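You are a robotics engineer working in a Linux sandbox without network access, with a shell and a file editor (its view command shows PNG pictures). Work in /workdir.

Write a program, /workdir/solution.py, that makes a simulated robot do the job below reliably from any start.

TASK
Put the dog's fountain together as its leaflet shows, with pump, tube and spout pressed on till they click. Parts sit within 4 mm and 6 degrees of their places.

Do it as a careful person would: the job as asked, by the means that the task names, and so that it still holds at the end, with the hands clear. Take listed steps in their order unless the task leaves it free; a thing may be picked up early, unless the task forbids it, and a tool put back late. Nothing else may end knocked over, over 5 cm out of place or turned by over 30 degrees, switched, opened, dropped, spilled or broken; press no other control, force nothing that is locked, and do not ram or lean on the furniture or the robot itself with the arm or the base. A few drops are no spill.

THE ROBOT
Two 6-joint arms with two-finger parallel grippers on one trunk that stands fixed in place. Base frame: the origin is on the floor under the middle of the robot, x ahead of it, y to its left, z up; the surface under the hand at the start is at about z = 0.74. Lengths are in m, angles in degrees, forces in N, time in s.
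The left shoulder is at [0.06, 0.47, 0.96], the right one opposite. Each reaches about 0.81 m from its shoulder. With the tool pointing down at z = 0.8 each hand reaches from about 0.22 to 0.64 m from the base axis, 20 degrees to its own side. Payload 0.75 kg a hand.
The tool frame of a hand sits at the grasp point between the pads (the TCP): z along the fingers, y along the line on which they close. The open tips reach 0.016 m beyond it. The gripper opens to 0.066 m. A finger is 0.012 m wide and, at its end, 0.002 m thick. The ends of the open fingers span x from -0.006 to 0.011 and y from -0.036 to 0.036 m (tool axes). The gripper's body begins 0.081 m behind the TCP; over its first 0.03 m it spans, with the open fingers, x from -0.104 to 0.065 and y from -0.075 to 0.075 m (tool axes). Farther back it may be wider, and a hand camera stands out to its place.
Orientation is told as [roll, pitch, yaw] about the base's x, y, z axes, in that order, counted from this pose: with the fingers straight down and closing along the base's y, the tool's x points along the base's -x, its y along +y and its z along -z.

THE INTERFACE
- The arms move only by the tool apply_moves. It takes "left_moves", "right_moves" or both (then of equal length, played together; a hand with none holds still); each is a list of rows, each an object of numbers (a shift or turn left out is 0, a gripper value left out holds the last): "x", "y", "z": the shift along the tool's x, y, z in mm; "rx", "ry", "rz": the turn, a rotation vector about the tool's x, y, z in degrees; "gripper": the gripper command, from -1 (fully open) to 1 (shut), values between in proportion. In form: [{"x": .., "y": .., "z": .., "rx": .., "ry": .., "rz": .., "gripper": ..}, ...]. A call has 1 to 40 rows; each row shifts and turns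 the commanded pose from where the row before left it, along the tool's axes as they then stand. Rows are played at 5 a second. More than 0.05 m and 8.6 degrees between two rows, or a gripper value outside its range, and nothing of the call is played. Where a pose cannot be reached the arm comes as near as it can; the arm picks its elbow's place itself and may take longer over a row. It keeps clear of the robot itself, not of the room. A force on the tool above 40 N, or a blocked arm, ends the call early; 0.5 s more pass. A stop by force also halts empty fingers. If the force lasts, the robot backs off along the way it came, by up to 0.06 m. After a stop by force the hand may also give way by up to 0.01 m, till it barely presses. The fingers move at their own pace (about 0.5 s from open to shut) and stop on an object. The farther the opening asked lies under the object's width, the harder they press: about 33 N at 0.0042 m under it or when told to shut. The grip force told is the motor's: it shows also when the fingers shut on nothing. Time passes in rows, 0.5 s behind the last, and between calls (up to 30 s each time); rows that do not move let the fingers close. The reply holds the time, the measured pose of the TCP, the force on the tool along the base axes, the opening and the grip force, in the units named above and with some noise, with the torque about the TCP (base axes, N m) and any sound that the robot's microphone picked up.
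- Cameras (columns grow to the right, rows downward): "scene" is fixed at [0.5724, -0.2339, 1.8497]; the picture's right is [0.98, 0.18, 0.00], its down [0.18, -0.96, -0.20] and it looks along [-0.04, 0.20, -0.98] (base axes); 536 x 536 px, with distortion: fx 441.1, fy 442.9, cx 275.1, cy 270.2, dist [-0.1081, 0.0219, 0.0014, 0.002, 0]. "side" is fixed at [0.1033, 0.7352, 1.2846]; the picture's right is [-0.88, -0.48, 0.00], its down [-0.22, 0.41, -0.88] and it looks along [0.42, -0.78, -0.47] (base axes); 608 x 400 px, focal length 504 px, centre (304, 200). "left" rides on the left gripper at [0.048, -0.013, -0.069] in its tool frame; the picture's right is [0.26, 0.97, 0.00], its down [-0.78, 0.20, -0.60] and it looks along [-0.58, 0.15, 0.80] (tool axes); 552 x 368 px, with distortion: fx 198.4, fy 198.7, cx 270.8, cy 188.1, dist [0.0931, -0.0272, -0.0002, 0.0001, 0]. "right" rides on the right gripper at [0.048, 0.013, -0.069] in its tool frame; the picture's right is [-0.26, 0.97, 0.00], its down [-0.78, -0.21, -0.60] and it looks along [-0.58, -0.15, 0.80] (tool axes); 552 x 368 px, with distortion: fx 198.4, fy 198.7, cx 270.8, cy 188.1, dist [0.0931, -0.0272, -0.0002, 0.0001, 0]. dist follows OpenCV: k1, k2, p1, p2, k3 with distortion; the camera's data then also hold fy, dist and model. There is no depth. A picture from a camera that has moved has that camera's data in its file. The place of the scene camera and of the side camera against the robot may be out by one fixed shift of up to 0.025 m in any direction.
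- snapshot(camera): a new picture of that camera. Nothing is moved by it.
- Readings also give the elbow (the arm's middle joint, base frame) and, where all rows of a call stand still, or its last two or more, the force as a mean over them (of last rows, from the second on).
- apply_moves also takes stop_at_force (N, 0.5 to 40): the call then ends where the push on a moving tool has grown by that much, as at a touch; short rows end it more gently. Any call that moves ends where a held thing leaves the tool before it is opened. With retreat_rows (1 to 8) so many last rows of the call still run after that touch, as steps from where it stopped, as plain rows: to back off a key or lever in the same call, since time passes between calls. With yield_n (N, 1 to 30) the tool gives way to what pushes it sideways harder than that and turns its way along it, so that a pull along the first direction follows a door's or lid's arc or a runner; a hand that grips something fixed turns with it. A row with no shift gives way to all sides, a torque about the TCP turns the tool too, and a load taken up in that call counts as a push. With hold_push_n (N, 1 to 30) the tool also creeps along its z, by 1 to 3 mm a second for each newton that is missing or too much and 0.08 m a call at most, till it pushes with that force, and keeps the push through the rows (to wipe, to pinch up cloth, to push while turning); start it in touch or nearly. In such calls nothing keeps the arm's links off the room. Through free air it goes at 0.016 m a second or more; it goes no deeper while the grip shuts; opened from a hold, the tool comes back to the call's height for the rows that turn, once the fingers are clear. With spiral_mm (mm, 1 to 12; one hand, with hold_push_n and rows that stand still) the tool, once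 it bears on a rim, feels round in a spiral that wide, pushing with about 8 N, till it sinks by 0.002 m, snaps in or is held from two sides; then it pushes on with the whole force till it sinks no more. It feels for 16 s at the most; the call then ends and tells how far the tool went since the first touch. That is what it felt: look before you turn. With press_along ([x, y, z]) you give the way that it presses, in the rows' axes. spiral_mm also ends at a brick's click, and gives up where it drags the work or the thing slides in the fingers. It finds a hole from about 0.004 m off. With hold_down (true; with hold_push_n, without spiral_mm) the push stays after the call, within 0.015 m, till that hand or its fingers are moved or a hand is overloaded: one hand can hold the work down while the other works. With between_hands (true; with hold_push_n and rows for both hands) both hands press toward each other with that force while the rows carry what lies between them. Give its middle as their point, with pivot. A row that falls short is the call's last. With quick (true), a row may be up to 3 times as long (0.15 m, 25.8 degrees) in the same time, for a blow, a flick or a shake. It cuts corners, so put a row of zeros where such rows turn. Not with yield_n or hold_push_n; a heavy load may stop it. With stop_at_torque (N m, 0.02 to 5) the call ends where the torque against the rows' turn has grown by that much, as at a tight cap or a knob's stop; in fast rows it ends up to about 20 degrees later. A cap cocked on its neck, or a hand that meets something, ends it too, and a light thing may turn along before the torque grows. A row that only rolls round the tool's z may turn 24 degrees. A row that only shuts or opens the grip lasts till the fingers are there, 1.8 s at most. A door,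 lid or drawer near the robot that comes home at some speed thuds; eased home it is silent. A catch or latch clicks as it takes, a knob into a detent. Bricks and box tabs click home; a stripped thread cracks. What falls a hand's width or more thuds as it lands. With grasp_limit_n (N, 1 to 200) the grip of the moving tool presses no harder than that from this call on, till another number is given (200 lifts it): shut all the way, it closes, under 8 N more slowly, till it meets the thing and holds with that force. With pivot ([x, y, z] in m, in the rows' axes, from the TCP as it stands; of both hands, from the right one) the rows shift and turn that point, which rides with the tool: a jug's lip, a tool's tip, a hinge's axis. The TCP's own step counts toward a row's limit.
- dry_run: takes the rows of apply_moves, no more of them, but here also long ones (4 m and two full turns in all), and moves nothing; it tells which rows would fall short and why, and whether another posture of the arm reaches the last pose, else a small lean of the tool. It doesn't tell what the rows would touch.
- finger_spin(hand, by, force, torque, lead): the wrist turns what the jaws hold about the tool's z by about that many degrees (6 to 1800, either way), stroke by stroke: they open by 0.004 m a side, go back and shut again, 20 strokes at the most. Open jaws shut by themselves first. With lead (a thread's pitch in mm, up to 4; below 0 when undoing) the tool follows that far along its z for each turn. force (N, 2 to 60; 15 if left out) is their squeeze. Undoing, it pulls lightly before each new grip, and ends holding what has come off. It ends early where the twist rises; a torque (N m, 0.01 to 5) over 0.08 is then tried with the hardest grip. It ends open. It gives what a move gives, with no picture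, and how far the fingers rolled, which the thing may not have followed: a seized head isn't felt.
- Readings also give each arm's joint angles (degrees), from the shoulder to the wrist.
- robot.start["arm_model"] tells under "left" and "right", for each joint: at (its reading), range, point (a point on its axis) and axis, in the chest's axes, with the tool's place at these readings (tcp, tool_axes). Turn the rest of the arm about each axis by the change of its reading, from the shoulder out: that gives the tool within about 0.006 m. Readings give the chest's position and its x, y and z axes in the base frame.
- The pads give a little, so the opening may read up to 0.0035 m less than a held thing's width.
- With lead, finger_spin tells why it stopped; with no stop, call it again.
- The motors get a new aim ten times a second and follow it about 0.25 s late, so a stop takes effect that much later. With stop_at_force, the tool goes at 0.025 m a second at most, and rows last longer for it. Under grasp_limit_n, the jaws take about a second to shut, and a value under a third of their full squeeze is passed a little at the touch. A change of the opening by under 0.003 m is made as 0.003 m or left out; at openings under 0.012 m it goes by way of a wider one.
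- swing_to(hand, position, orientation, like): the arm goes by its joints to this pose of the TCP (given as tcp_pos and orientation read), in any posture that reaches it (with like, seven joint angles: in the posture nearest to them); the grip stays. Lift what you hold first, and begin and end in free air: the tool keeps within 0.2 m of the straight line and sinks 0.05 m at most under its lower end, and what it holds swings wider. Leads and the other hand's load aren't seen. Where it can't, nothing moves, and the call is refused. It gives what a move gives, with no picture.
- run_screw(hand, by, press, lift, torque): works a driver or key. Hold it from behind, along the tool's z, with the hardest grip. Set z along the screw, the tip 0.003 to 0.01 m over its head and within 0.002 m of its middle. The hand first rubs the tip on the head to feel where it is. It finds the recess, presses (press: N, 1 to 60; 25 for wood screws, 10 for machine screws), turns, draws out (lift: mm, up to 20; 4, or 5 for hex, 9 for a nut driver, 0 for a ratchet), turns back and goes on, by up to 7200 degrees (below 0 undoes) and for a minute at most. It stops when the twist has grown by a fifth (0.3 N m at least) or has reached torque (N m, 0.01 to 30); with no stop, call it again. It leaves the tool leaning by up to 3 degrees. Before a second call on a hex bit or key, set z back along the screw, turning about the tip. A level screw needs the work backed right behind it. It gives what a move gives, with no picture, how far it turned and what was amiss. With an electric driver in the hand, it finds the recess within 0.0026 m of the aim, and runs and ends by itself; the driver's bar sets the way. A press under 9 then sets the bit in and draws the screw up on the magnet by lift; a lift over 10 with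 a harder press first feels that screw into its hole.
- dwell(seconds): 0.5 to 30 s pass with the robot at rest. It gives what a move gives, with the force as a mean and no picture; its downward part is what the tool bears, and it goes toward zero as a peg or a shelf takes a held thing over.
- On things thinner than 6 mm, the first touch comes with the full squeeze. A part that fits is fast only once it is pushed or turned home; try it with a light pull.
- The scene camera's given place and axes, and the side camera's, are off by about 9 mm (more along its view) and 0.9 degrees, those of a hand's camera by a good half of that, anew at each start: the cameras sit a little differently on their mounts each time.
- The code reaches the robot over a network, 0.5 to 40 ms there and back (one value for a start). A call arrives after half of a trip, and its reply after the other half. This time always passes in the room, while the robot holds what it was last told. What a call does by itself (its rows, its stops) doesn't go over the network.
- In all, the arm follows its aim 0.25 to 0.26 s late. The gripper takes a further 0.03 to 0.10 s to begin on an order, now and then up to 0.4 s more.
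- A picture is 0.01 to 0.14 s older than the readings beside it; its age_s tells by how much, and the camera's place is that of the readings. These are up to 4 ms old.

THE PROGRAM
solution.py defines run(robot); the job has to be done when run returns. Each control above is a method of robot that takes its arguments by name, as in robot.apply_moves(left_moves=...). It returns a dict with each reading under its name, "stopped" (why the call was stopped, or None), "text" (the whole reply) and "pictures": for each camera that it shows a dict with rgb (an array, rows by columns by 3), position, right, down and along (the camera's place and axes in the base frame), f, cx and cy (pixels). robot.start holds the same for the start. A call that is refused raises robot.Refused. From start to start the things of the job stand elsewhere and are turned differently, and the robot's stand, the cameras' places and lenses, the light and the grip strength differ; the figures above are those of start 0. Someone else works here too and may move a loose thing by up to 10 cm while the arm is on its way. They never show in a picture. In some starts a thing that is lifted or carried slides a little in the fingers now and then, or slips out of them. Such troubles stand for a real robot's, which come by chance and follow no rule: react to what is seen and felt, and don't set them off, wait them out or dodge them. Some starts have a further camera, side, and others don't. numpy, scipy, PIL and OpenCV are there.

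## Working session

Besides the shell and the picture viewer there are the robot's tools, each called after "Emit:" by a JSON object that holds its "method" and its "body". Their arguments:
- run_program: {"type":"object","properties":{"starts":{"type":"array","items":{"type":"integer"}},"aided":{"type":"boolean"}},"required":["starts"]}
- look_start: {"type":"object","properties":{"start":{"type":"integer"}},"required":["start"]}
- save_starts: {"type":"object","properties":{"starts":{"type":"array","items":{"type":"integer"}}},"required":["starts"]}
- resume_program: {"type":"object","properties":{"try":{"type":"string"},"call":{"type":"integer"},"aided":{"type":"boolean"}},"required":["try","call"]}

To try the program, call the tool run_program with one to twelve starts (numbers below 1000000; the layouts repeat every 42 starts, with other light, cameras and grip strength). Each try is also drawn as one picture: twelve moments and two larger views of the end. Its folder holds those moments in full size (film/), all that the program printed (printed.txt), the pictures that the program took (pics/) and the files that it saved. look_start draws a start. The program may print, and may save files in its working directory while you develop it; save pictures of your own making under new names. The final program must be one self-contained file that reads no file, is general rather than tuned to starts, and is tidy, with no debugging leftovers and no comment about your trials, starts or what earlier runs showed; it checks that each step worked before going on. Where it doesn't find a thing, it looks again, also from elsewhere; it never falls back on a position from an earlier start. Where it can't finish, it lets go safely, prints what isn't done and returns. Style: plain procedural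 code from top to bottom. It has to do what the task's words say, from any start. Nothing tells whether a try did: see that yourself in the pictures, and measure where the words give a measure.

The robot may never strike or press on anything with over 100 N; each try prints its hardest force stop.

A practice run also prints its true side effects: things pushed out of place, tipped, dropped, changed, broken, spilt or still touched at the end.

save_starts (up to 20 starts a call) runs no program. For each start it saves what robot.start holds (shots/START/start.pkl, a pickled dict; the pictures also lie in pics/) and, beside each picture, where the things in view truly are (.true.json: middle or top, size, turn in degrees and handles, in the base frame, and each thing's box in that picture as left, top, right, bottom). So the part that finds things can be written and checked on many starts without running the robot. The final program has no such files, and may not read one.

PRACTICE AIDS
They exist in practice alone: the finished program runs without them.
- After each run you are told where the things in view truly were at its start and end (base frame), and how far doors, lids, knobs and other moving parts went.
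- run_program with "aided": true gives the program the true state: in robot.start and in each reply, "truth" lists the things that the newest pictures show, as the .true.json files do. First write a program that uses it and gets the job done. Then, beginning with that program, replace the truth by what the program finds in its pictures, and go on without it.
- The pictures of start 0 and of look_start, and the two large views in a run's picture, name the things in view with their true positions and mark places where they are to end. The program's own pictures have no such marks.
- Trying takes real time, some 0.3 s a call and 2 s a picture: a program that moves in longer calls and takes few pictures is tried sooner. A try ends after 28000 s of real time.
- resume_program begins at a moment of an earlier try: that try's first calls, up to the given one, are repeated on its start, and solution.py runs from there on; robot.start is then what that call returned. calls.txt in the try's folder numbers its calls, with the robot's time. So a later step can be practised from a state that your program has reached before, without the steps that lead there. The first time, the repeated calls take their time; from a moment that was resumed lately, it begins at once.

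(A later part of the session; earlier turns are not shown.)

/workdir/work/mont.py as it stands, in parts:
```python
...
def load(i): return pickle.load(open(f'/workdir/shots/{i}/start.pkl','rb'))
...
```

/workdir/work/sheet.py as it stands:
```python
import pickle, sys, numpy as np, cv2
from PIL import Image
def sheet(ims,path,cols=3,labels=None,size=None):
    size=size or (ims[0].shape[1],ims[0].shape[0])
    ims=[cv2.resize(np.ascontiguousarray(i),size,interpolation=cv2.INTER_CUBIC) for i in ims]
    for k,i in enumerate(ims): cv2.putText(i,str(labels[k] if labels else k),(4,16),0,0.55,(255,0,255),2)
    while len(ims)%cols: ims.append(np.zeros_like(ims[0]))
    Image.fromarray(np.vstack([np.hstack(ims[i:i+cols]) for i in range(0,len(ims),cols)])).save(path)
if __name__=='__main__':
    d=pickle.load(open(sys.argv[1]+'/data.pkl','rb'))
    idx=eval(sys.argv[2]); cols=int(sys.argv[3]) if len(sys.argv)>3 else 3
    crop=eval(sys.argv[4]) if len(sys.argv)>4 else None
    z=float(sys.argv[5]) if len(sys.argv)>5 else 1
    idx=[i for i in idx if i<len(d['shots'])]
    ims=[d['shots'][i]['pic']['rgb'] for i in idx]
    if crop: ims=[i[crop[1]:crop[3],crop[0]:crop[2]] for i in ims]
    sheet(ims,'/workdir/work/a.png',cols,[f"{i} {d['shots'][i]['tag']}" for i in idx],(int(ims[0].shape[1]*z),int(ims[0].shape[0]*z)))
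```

View /workdir/work/a.png

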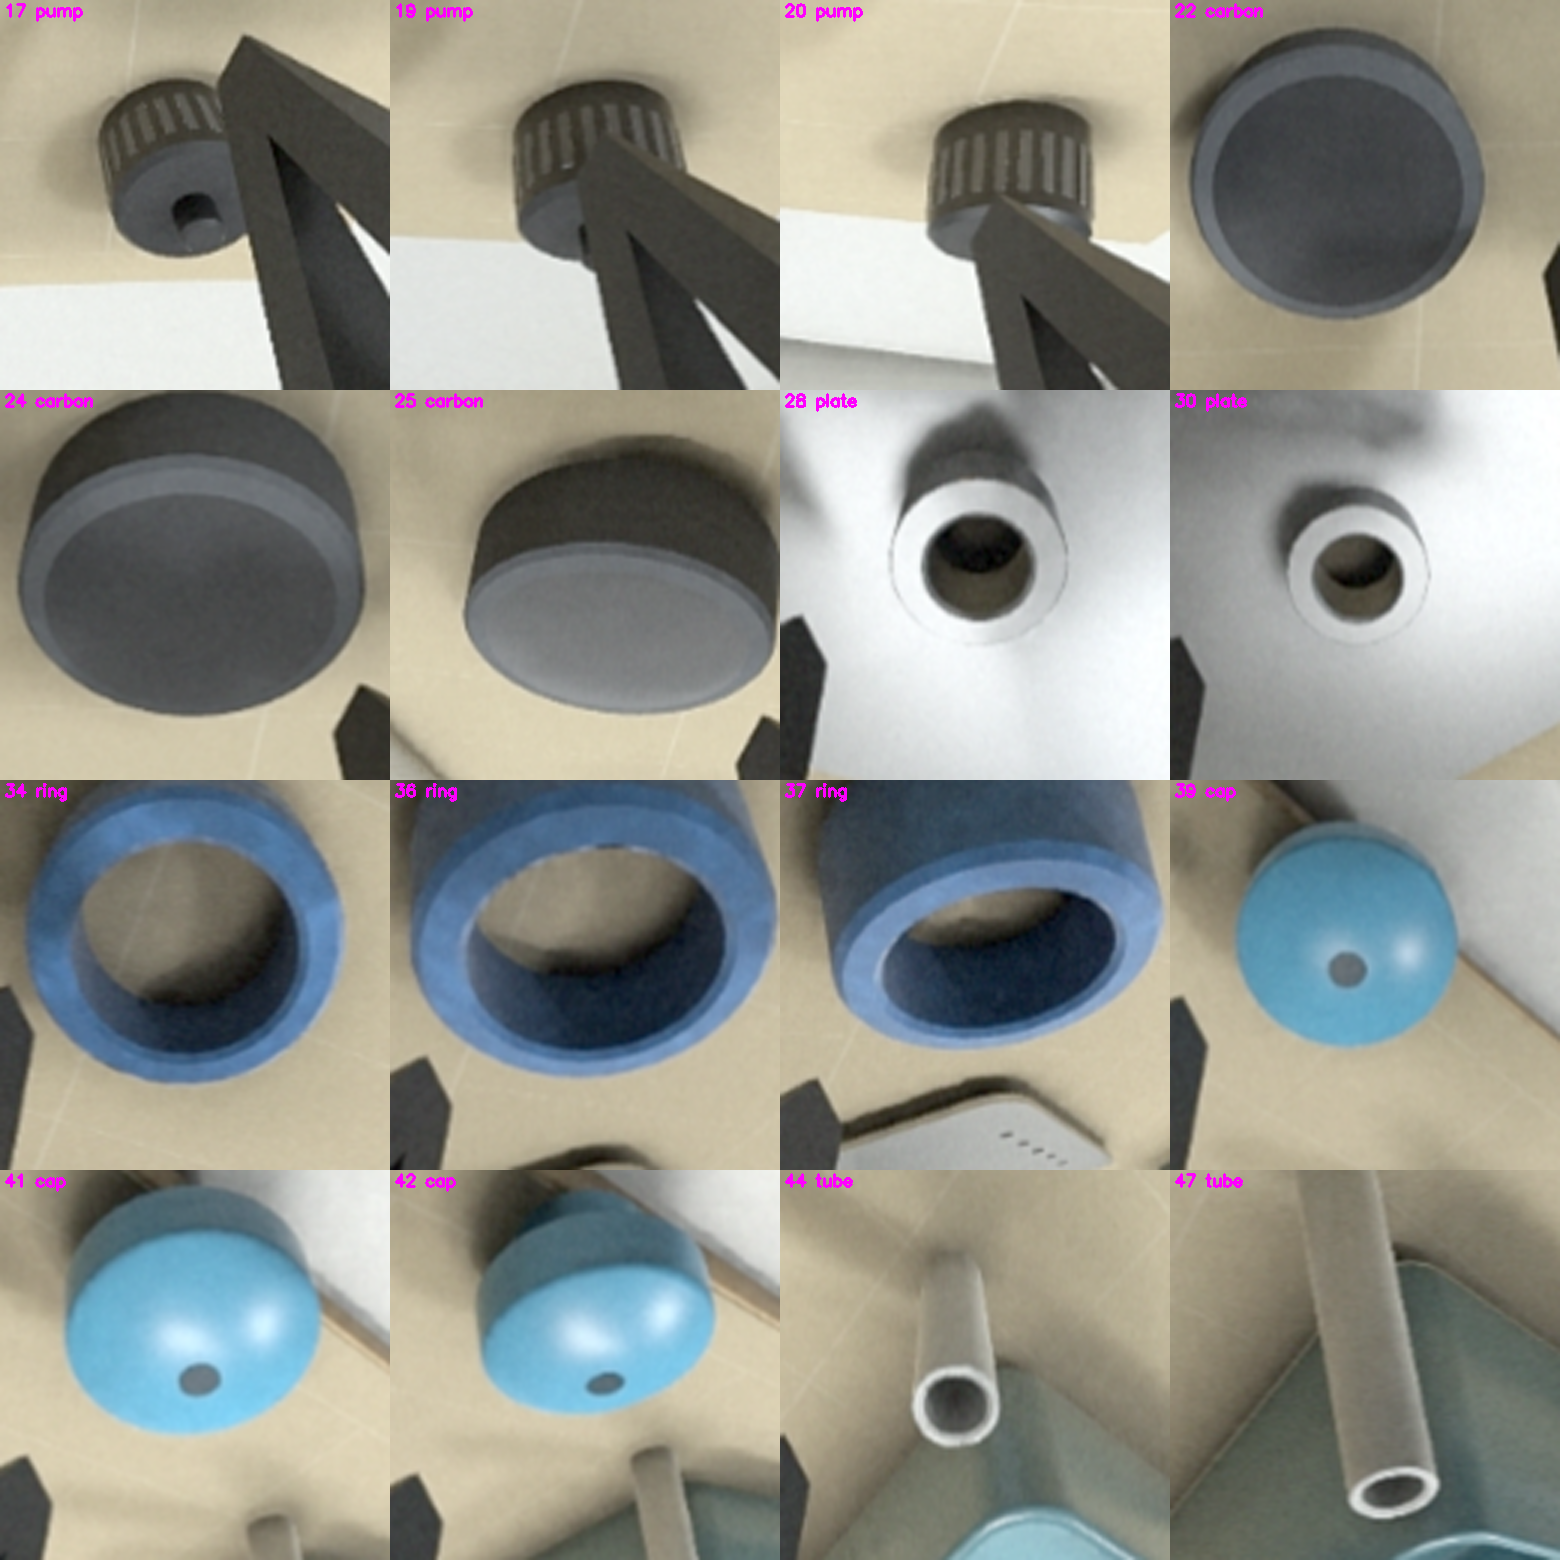

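```bash
cd /workdir; cat > work/fit.py <<'EOF'
import numpy as np, cv2, pickle, sys
from scipy.spatial.transform import Rotation as Rot
from scipy.optimize import least_squares
from scipy.ndimage import map_coordinates
from PIL import Image
from sheet import sheet
np.set_printoptions(precision=4,suppress=True,linewidth=170)
def camR(p): 
    R=np.array([p['right'],p['down'],p['along']]).T
    u,_,v=np.linalg.svd(R); return u@v
def projc(p,V):
    z=np.maximum(V[...,2],1e-4); x=V[...,0]/z; y=V[...,1]/z
    k1,k2,p1,p2,k3=p.get('dist',np.zeros(5)); r2=np.minimum(x*x+y*y,3.5)
    k=1+k1*r2+k2*r2*r2
    return np.stack([p['cx']+p['f']*(x*k+2*p1*x*y+p2*(r2+2*x*x)),p['cy']+p.get('fy',p['f'])*(y*k+p1*(r2+2*y*y)+2*p2*x*y)],-1)
def rays(p,uv):
    K=np.array([[p['f'],0,p['cx']],[0,p.get('fy',p['f']),p['cy']],[0,0,1]])
    q=cv2.undistortPointsIter(np.array(uv,float).reshape(-1,1,2),K,np.array(p.get('dist',np.zeros(5)),float),None,None,(3,50,1e-8)).reshape(-1,2)
    return np.c_[q,np.ones(len(q))]
def Rz(a): return Rot.from_euler('z',a,degrees=True).as_matrix()
def circle(r,z,c=(0,0),n=48,a0=0,a1=360):
    a=np.radians(np.linspace(a0,a1,n,endpoint=False))
    return np.c_[c[0]+r*np.cos(a),c[1]+r*np.sin(a),np.full(n,z)], np.c_[-np.sin(a),np.cos(a),0*a]
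def line(a,b,n=10):
    a=np.array(a,float); b=np.array(b,float); t=(np.arange(n)+.5)/n
    return a+t[:,None]*(b-a), np.tile((b-a)/np.linalg.norm(b-a),(n,1))
def join(*cs): return np.vstack([c[0] for c in cs]),np.vstack([c[1] for c in cs])
def rrect(a,b,r,z,n=30):
    cs=[]
    for k,(sx,sy) in enumerate(((1,1),(-1,1),(-1,-1),(1,-1))):
        cs.append(circle(r,z,(sx*(a-r),sy*(b-r)),6,90*k+7.5,90*k+97.5))
    cs+= [line((a,-b+r,z),(a,b-r,z),n*2//3),line((a-r,b,z),(-a+r,b,z),n),line((-a,b-r,z),(-a,-b+r,z),n*2//3),line((-a+r,-b,z),(a-r,-b,z),n)]
    return join(*cs)
def fingermask(pic):
    im=cv2.GaussianBlur(pic['rgb'],(0,0),1.5).astype(int)
    m=((im.max(2)<60)&(im.max(2)-im.min(2)<14)).astype(np.uint8)
    m=cv2.morphologyEx(m,cv2.MORPH_OPEN,np.ones((5,5),np.uint8))
    n,l=cv2.connectedComponents(m); keep=set(l[-1])|set(l[130:,0])|set(l[130:,-1]); keep.discard(0)
    m=np.isin(l,list(keep)).astype(np.uint8); m[:105]=0
    return cv2.dilate(m,np.ones((9,9),np.uint8))
def prep(pic,mask=True):
    im=np.log(pic['rgb'].astype(np.float32)+15)
    pic['im']=cv2.GaussianBlur(im,(0,0),0.7); pic['mask']=fingermask(pic) if mask else np.zeros(im.shape[:2],np.uint8)
    pic['lin']=cv2.GaussianBlur(pic['rgb'].astype(np.float32),(0,0),0.6)/100
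def search(pic,uv,nrm,rng,pol=None,key='lin'):
    s=np.arange(-rng-1,rng+1.01,0.5); P=(uv[:,None]+s[None,:,None]*nrm[:,None]).astype(np.float32)
    v=cv2.remap(pic[key],P[...,0],P[...,1],cv2.INTER_CUBIC,borderMode=cv2.BORDER_REPLICATE)
    d=v[:,2:]-v[:,:-2]; g=np.linalg.norm(d,axis=2); s=s[1:-1]
    if pol is not None: g=np.where(d.sum(2)*pol[:,None]>=0,g,0)
    gw=g*np.exp(-0.5*(s/(rng*0.8))**2)
    pk=np.zeros_like(g,bool); pk[:,1:-1]=(g[:,1:-1]>=g[:,2:])&(g[:,1:-1]>g[:,:-2])
    i=np.clip((gw*pk).argmax(1),1,len(s)-2); k=np.arange(len(i))
    a,b,c=g[k,i-1],g[k,i],g[k,i+1]
    off=s[i]+0.5*np.clip(0.5*(a-c)/np.minimum(a-2*b+c,-1e-9),-.5,.5)
    q=uv+off[:,None]*nrm; H,W=pic['mask'].shape
    ins=(uv[:,0]>2)&(uv[:,0]<W-3)&(uv[:,1]>2)&(uv[:,1]<H-3)
    ok=ins&pk[k,i]&(b>0.03)&(pic['mask'][np.clip(q[:,1],0,H-1).astype(int),np.clip(q[:,0],0,W-1).astype(int)]==0)
    return q,ok,b
def apply(pose,x):
    R,t=pose; return Rot.from_rotvec(x[:3]).as_matrix()@R, t+x[3:6]
def bundle(pics,poses,model,par,free,rngs=(12,8,5,3,2,2),dof=None,verbose=True):
    par=dict(par); poses=list(poses)
    for rng in rngs:
        obs=[]
        for pic,(R,t) in zip(pics,poses):
            eye=-R.T@t
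            m=model(par,eye); X,T=m[:2]; vis=m[2] if len(m)>2 else np.ones(len(X),bool); pol=m[3] if len(m)>3 else None
            V=X@R.T+t; uv=projc(pic,V); tt=projc(pic,V+1e-4*T@R.T)-uv; tt/=np.linalg.norm(tt,axis=1,keepdims=True)+1e-12
            n=np.c_[tt[:,1],-tt[:,0]]
            q,ok,g=search(pic,uv,n,rng,pol); ok&=vis&(V[:,2]>0.02)&(np.hypot(V[:,0],V[:,1])<1.7*V[:,2])
            obs.append((q[ok],n[ok],ok,eye))
        def res(x):
            p=dict(par); p.update({k:par[k]+x[i] for i,k in enumerate(free)}); out=[]
            for j,(pic,pose,(q,n,ok,eye)) in enumerate(zip(pics,poses,obs)):
                y=x[len(free)+6*j:len(free)+6*j+6]
                R,t=apply(pose,y); X=model(p,eye)[0][ok]
                out.append(((projc(pic,X@R.T+t)-q)*n).sum(1)); out.append(y[:3]*(1 if dof is None else dof))
            return np.concatenate(out)
        r=least_squares(res,np.zeros(len(free)+6*len(pics)),loss='cauchy',f_scale=max(0.3,rng/6),x_scale=np.r_[[1e-3]*len(free),([1e-2]*3+[1e-3]*3)*len(pics)],max_nfev=12,diff_step=None)
        x=r.x; par.update({k:par[k]+x[i] for i,k in enumerate(free)})
        poses=[apply(p,x[len(free)+6*j:len(free)+6*j+6]) for j,p in enumerate(poses)]
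    if verbose: print('med res',np.median(np.abs(r.fun)),'n',len(r.fun),{k:round(par[k]*1000,2) for k in free})
    return par,poses
def overlay(pic,pose,m,z=2,crop=None):
    R,t=pose; im=cv2.resize((255*(pic['rgb']/255.)**0.75).astype(np.uint8),None,fx=z,fy=z,interpolation=cv2.INTER_CUBIC)
    X=m[0][m[2]] if len(m)>2 else m[0]
    V=X@R.T+t; V=V[(V[:,2]>0.02)&(np.hypot(V[:,0],V[:,1])<1.8*V[:,2])]
    for u,v in (projc(pic,V)+.5)*z-.5: cv2.circle(im,(int(u*16),int(v*16)),14,(255,0,0),-1,cv2.LINE_AA,4)
    return im
def initial(s,name,k=0):
    t=[t for t in s['truth'] if name in t['name']][k]; p=s['pic']; Rc=camR(p)
    c=np.array(t['centre']); c[2]=t['foot_top_z'][0]
    return Rc.T@Rz(t['yaw']), Rc.T@(c-p['position'])
def rectify(pic,pose,z,ext=(0.115,0.085),res=0.00025):
    R,t=pose; x,y=np.meshgrid(np.arange(-ext[0],ext[0],res),np.arange(-ext[1],ext[1],res))
    V=np.stack([x,y,0*x+z],-1)@R.T+t; uv=projc(pic,V).astype(np.float32); uv[(V[...,2]<0.01)|(np.hypot(V[...,0],V[...,1])>1.8*V[...,2])]=-9
    im=cv2.remap((255*(pic['rgb']/255.)**0.75).astype(np.uint8),uv[...,0],uv[...,1],cv2.INTER_CUBIC)
    for v in np.arange(-0.11,0.111,0.01):
        for w in np.arange(-0.08,0.081,0.01):
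            cv2.circle(im,(int(round((v+ext[0])/res)),int(round((w+ext[1])/res))),2 if abs(v)<1e-6 or abs(w)<1e-6 else 1,(255,0,0),-1)
    return im
EOF
cat > work/t.py <<'EOF'
import sys; sys.path.insert(0,'work')
from fit import *
d=pickle.load(open('runs/006_start3/data.pkl','rb'))
out=[]
for name,idx,a,b,z in (('basin',(5,6,7),.105,.075,.075),('tray',(12,13,14),.098,.068,.016),('plate',(30,31,32),.106,.076,.008)):
    S=[d['shots'][i] for i in idx]; pics=[s['pic'] for s in S]
    for p in pics: prep(p)
    poses=[initial(s,name) for s in S]
    model=lambda p,eye: rrect(a,b,p['r'],z)
    out+=[overlay(p,q,model({'r':.015},0),1) for p,q in zip(pics,poses)]
sheet(out,'work/a.png',3)
EOF
python3 work/t.py
```

```text
(no output)
```

View /workdir/work/a.png

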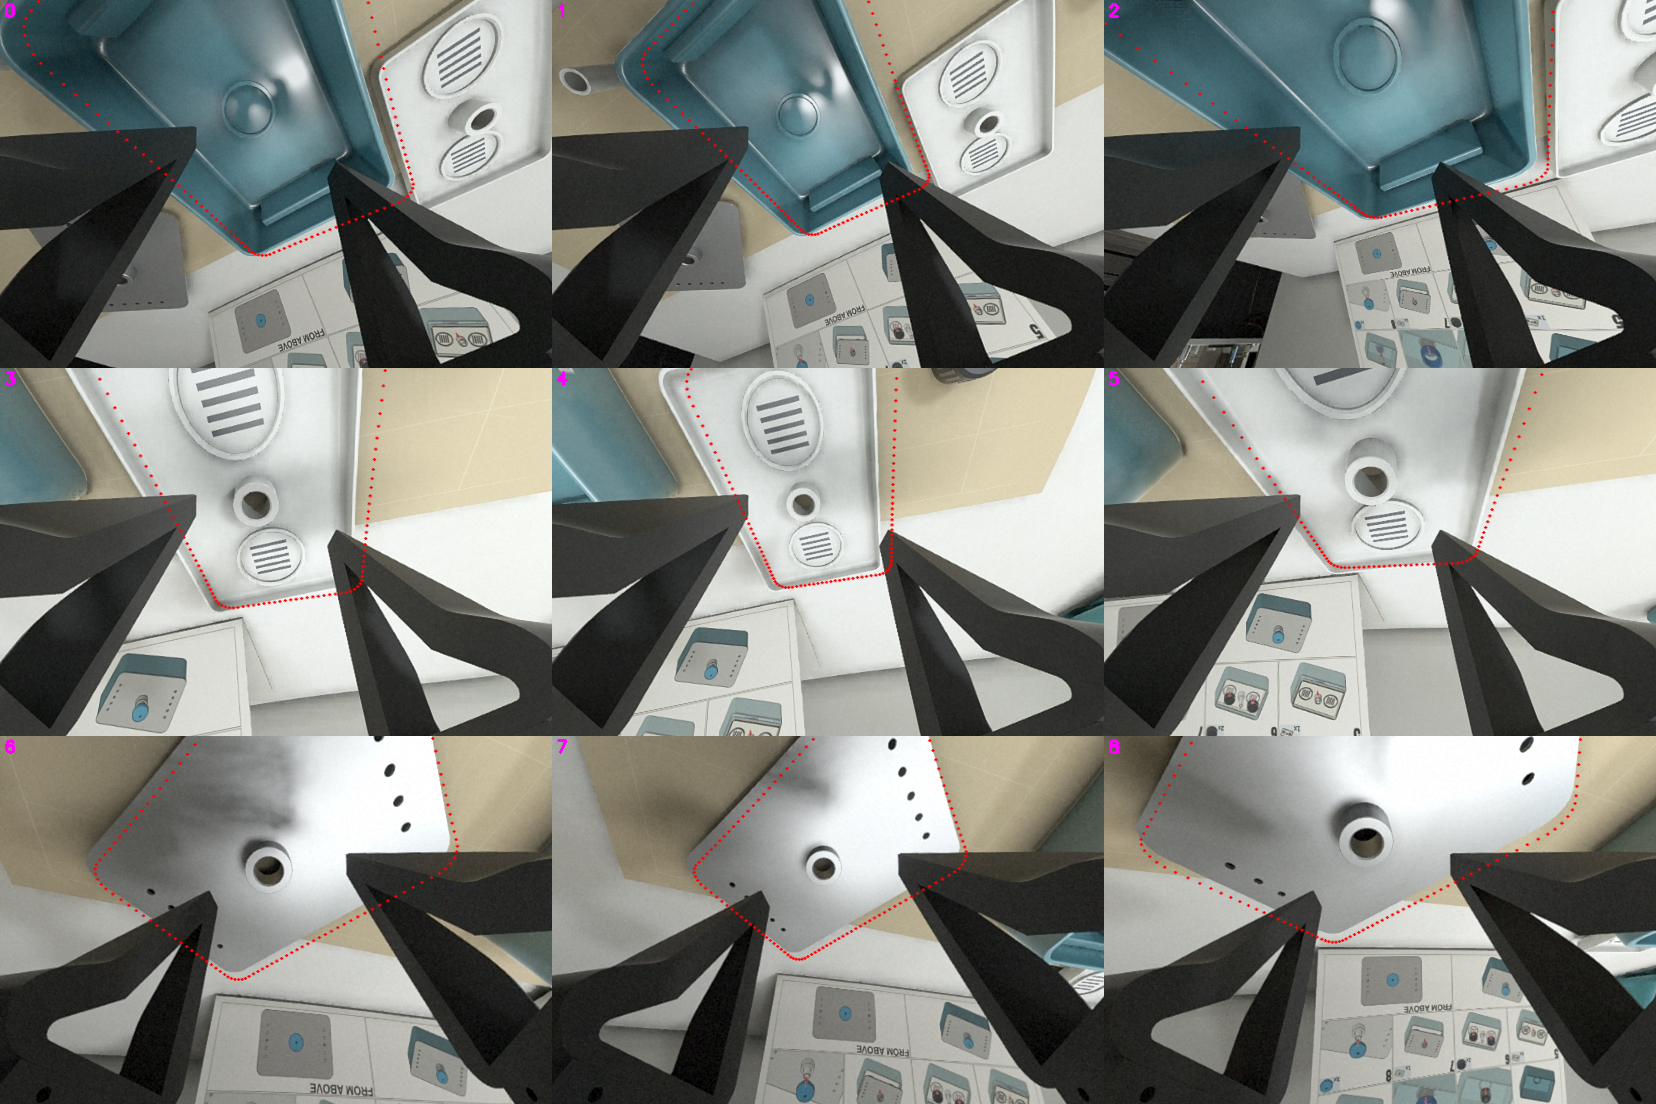

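```bash
cd /workdir; cat > work/t.py <<'EOF'
import sys; sys.path.insert(0,'work')
from fit import *
d=pickle.load(open('runs/006_start3/data.pkl','rb'))
out=[];out2=[];res={}
for name,idx,a,b,z,zs,sh in (('basin',(5,6,7),.105,.075,.074,(.004,.045),-.012),('tray',(12,13,14),.098,.068,.016,(.003,.024),-.012),('plate',(30,31,32),.106,.076,.008,(.008,.025),-.003)):
    S=[d['shots'][i] for i in idx]; pics=[s['pic'] for s in S]
    for p in pics: prep(p)
    poses=[initial(s,name) for s in S]
    poses=[(R,t+[sh,0,0]) for R,t in poses]
    model=lambda p,eye: rrect(a,b,p['r'],z)
    par,poses=bundle(pics,poses,model,{'r':.012},['r'],rngs=(14,10,8,5,3,2),dof=30)
    res[name]=(idx,poses)
    out+=[overlay(p,q,model(par,0),1) for p,q in zip(pics,poses)]
    out2+=[rectify(pics[1],poses[1],zz,res=.0003) for zz in zs]
sheet(out,'work/a.png',3); sheet(out2,'work/b.png',2)
pickle.dump(res,open('work/poses1.pkl','wb'))
EOF
python3 work/t.py
```

```text
med res 0.19359261437610167 n 207 {'r': np.float64(17.07)}
med res 0.1116295063376912 n 218 {'r': np.float64(8.63)}
med res 0.0694967355446294 n 228 {'r': np.float64(16.28)}
```

View /workdir/work/b.png

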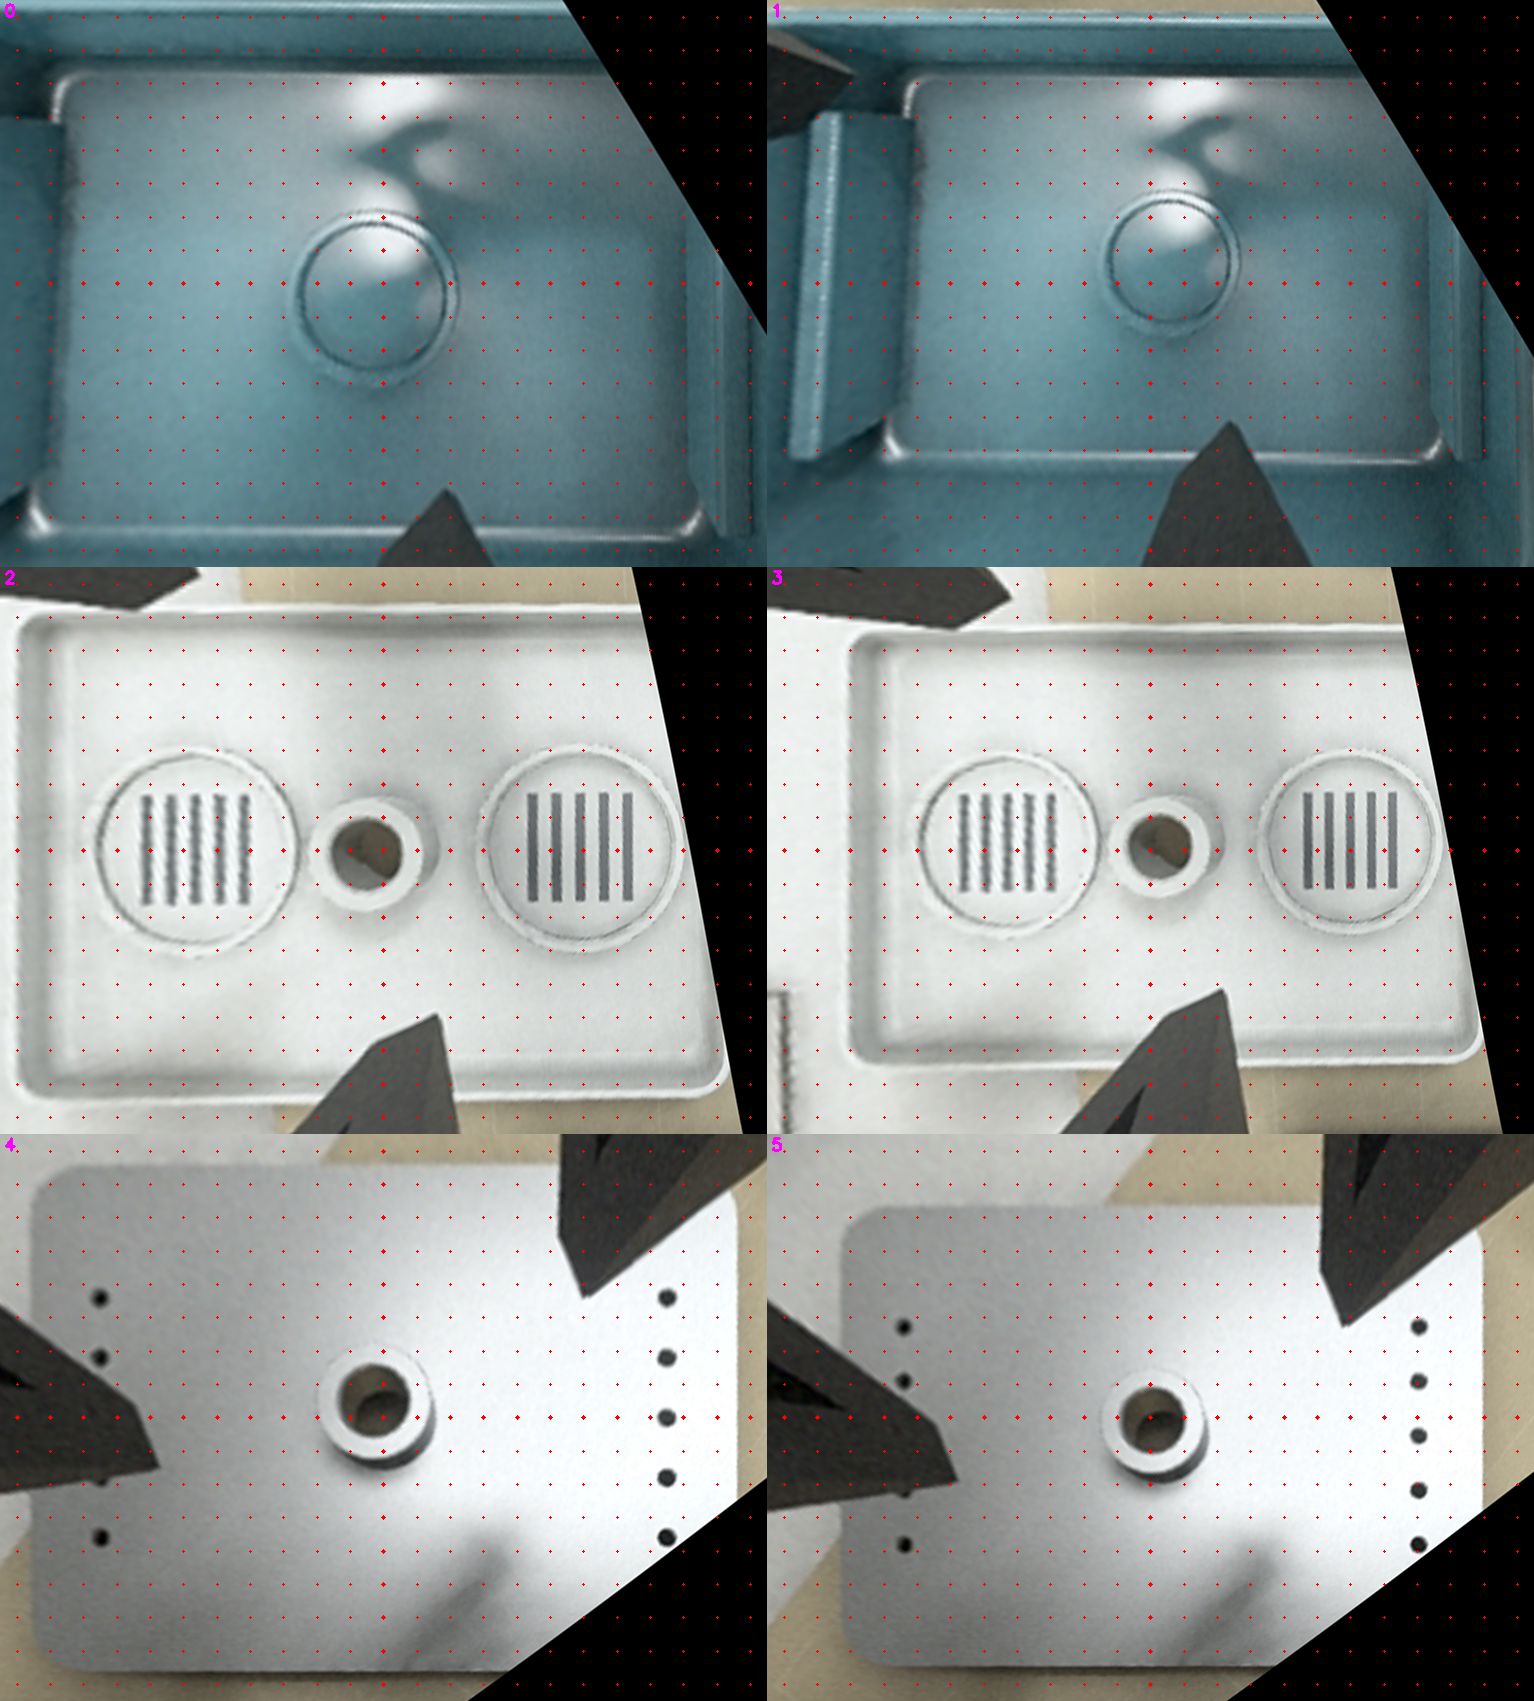

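```bash
cd /workdir; cat > work/geo.py <<'EOF'
import sys; sys.path.insert(0,'/workdir/work')
from fit import *
def pack(items):
    X=np.vstack([i[0][0] for i in items]); T=np.vstack([i[0][1] for i in items])
    vis=np.concatenate([np.ones(len(i[0][0]),bool) if i[2] is None else i[2] for i in items]); pol=np.concatenate([np.full(len(i[0][0]),i[1]) for i in items])
    return X,T,vis,pol
def facing(c,eye):
    n=np.c_[c[1][:,1],-c[1][:,0]]; v=(eye-c[0])[:,:2]
    return (n*v).sum(1)/np.linalg.norm(eye-c[0],axis=1)
def plate(p,eye):
    o=rrect(.106,.076,p['r'],.008); it=[(o,0,facing(o,eye)<0)]
    for sx in (-1,1):
        for k in range(-2,3): it.append((circle(p['hr'],.008+p['hz'],(sx*p['hx'],k*p['hy']),8),-1,None))
    it+=[(circle(p['co'],p['cz'],n=24),0,None),(circle(p['ci'],p['cz'],n=24),-1,None)]
    return pack(it)
PL=dict(r=.016,hr=.0026,hx=.085,hy=.018,hz=0.,co=.0155,ci=.0095,cz=.025)
def tray(p,eye):
    o=rrect(.098,.068,p['r'],p['rz']); it=[(o,0,facing(o,eye)<0.0)]
    i=rrect(.098-p['w'],.068-p['w'],p['r']-p['w'],p['rz']); it.append((i,-1,facing(i,eye)<-0.1))
    for sx in (-1,1):
        for k in range(-2,3):
            x=sx*p['px']+k*p['sp']; w=p['sw']; l=p['sl']; z=p['sz']
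            it+=[(line((x+w,-l*.8,z),(x+w,l*.8,z),4),-1,None),(line((x-w,l*.8,z),(x-w,-l*.8,z),4),-1,None),(line((x+w,l,z),(x-w,l,z),1),-1,None),(line((x-w,-l,z),(x+w,-l,z),1),-1,None)]
        c=circle(p['pr'],p['pz'],(sx*p['px'],0),32); it.append((c,-1,facing(c,eye)<-0.1))
    it+=[(circle(p['co'],p['cz'],n=24),0,None),(circle(p['ci'],p['cz'],n=24),-1,None)]
    return pack(it)
TR=dict(r=.0086,rz=.016,w=.0025,px=.055,sp=.007,sw=.0015,sl=.016,sz=.006,pr=.0275,pz=.009,co=.015,ci=.0095,cz=.024)
def basin(p,eye):
    o=rrect(.105,.075,p['r'],p['rz']); it=[(o,0,facing(o,eye)<0.0)]
    c=circle(p['si'],p['sz'],n=40); it.append((c,-1,None))
    return pack(it)
BA=dict(r=.017,rz=.074,si=.021,sz=.007)
def score(pic,pose,m):
    R,t=pose; X,T,vis,pol=m
    V=X@R.T+t; uv=projc(pic,V); tt=projc(pic,V+1e-4*T@R.T)-uv; tt/=np.linalg.norm(tt,axis=1,keepdims=True)+1e-12
    n=np.c_[tt[:,1],-tt[:,0]]; q,ok,g=search(pic,uv,n,2,pol); ok&=vis&(V[:,2]>.02)
    return (np.minimum(g,0.25)/0.25*ok*np.exp(-(((q-uv)*n).sum(1)/0.8)**2)).sum()
def coarse(pic,pose,model,par,span=0.02):
    R,t=pose; X,T,vis,pol=model(par,-R.T@t); X,T,pol=X[vis],T[vis],pol[vis]
    g=pic['lin']; gx=cv2.Sobel(g,-1,1,0)/4; gy=cv2.Sobel(g,-1,0,1)/4
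    ch=[]
    for a in np.arange(8)*np.pi/8:
        e=np.minimum(np.linalg.norm(gx*np.cos(a)+gy*np.sin(a),axis=2),0.3)*(pic['mask']==0); ch.append(cv2.GaussianBlur(e,(0,0),1.5))
    ch=np.array(ch); ch-=ch.mean(0)*0.7
    V=X@R.T+t; uv=projc(pic,V); tt=projc(pic,V+1e-4*T@R.T)-uv; k=np.round(np.arctan2(-tt[:,0],tt[:,1])/(np.pi/8)).astype(int)%8
    s=np.arange(-span,span+1e-6,0.002); D=np.stack(np.meshgrid(s,s,np.arange(-.012,.0121,.003)),-1).reshape(-1,3); best=[]
    for rz in (-2,0,2):
        R2=Rot.from_rotvec([0,0,np.radians(rz)]).as_matrix()@R
        W=(X@R2.T+t)[None]+D[:,None]; u=np.round(projc(pic,W)).astype(int); ok=(u[...,0]>=0)&(u[...,0]<552)&(u[...,1]>=0)&(u[...,1]<368)&(W[...,2]>.02)
        sc=(ch[k[None],u[...,1].clip(0,367),u[...,0].clip(0,551)]*ok).sum(1)
        for i in np.argsort(-sc)[:1]: best.append((R2,t+D[i]))
    out=[]
    for b in best:
        _,ps=bundle([pic],[b],model,par,[],rngs=(8,5,3,2),dof=20,verbose=False); R,t=ps[0]
        out.append((score(pic,ps[0],model(par,-R.T@t)),ps[0]))
    return max(out,key=lambda o:o[0])
if __name__=='__main__':
    name=sys.argv[1]; model,par={'plate':(plate,PL),'tray':(tray,TR),'basin':(basin,BA)}[name]
    S=[s for f in ('006_start3','006_start11','005_start0') for s in pickle.load(open(f'runs/{f}/data.pkl','rb'))['shots'] if s['tag']==name]
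    pics=[s['pic'] for s in S]
    for p in pics: prep(p)
    cs=[coarse(s['pic'],initial(s,name),model,par) for s in S]; print([int(c[0]) for c in cs])
    par,poses=bundle(pics,[c[1] for c in cs],model,par,list(par),rngs=(4,3,2,2))
    pickle.dump((S,poses,par),open(f'work/{name}.pkl','wb'))
    sheet([overlay(p,q,model(par,-q[0].T@q[1]),1)[:280,30:530] for p,q in zip(pics,poses)][:20],'work/a.png',4,size=(400,224))
EOF
time python3 work/geo.py plate; time python3 work/geo.py tray
```

```text
[95, 112, 107, 117, 148, 101, 90, 100, 104, 81, 122, 163, 90, 150, 100, 102, 94, 20]
med res 0.14801257608050924 n 2855 {'r': np.float64(16.44), 'hr': np.float64(2.72), 'hx': np.float64(84.95), 'hy': np.float64(17.99), 'hz': np.float64(0.03), 'co': np.float64(15.72), 'ci': np.float64(10.16), 'cz': np.float64(22.94)}
[80, 180, 94, 173, 251, 121, 114, 153, 225, 153, 145, 251, 237, 199, 185, 224, 197, 135, 252, 171, 215]
med res 0.1597783283223122 n 6161 {'r': np.float64(11.1), 'rz': np.float64(36.71), 'w': np.float64(2.25), 'px': np.float64(56.11), 'sp': np.float64(7.01), 'sw': np.float64(1.5), 'sl': np.float64(15.99), 'sz': np.float64(23.75), 'pr': np.float64(27.93), 'pz': np.float64(25.28), 'co': np.float64(14.91), 'ci': np.float64(9.41), 'cz': np.float64(42.89)}
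real	1m4.928s
user	1m9.599s
sys	0m0.744s

real	2m52.201s
user	2m59.487s
sys	0m1.352s
```

View /workdir/work/a.png

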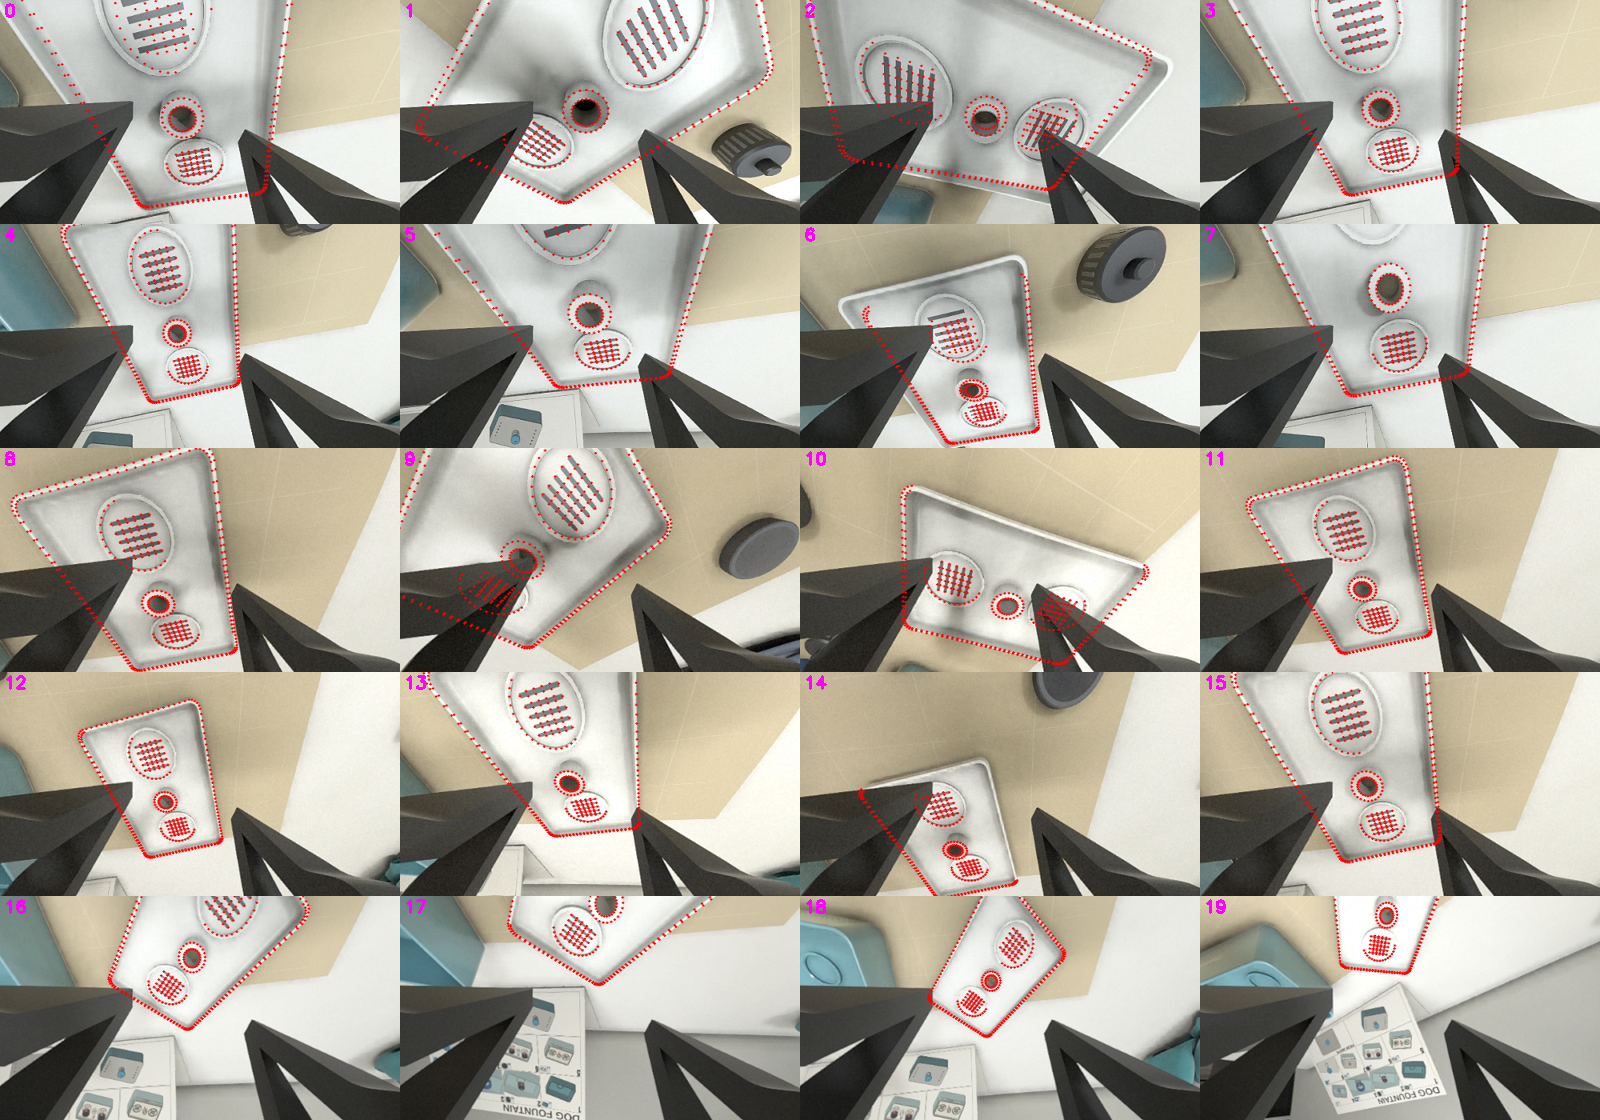

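```bash
cd /workdir; python3 - <<'EOF'
import re
s=open('work/geo.py').read()
s=s.replace("""    o=rrect(.105,.075,p['r'],p['rz']); it=[(o,0,facing(o,eye)<0.0)]
    c=circle(p['si'],p['sz'],n=40); it.append((c,-1,None))
    return pack(it)
BA=dict(r=.017,rz=.074,si=.021,sz=.007)""","""    rr=0.0015
    o=rrect(.105-rr,.075-rr,p['r'],.075-rr); v=eye-o[0]; n=np.cross(o[1],v); n/=np.linalg.norm(n,axis=1,keepdims=True); o=(o[0]+rr*n,o[1])
    it=[(o,0,facing(o,eye)<0.0)]
    c=circle(p['si'],p['sz'],n=40); it.append((c,-1,facing(c,eye)<0))
    return pack(it)
BA=dict(r=.016,si=.021,sz=.008)""")
s=s.replace("TR=dict(r=.0086,rz=.016,w=.0025,px=.055,sp=.007,sw=.0015,sl=.016,sz=.006,pr=.0275,pz=.009,co=.015,ci=.0095,cz=.024)","TR=dict(r=.011,rz=.0178,w=.00225,px=.056,sp=.007,sw=.0015,sl=.016,sz=.0049,pr=.028,pz=.0065,co=.015,ci=.0094,cz=.024)")
s=s.replace("PL=dict(r=.016,hr=.0026,hx=.085,hy=.018,hz=0.,co=.0155,ci=.0095,cz=.025)","PL=dict(r=.0164,hr=.0027,hx=.085,hy=.018,hz=0.,co=.0157,ci=.0101,cz=.025)").replace("p['r'],.008)","p['r'],.010)").replace(".008+p['hz']",".010+p['hz']")
open('work/geo.py','w').write(s)
EOF
time OMP_NUM_THREADS=1 python3 work/geo.py basin
```

```text
[50, 56, 39, 61, 73, 59, 63, 61, 51, 67, 78, 52, 60, 68, 54, 67, 78, 51, 67]
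med res 0.22271710541912176 n 1720 {'r': np.float64(15.23), 'si': np.float64(22.66), 'sz': np.float64(6.9)}
real	0m41.563s
user	0m40.735s
sys	0m0.723s
```

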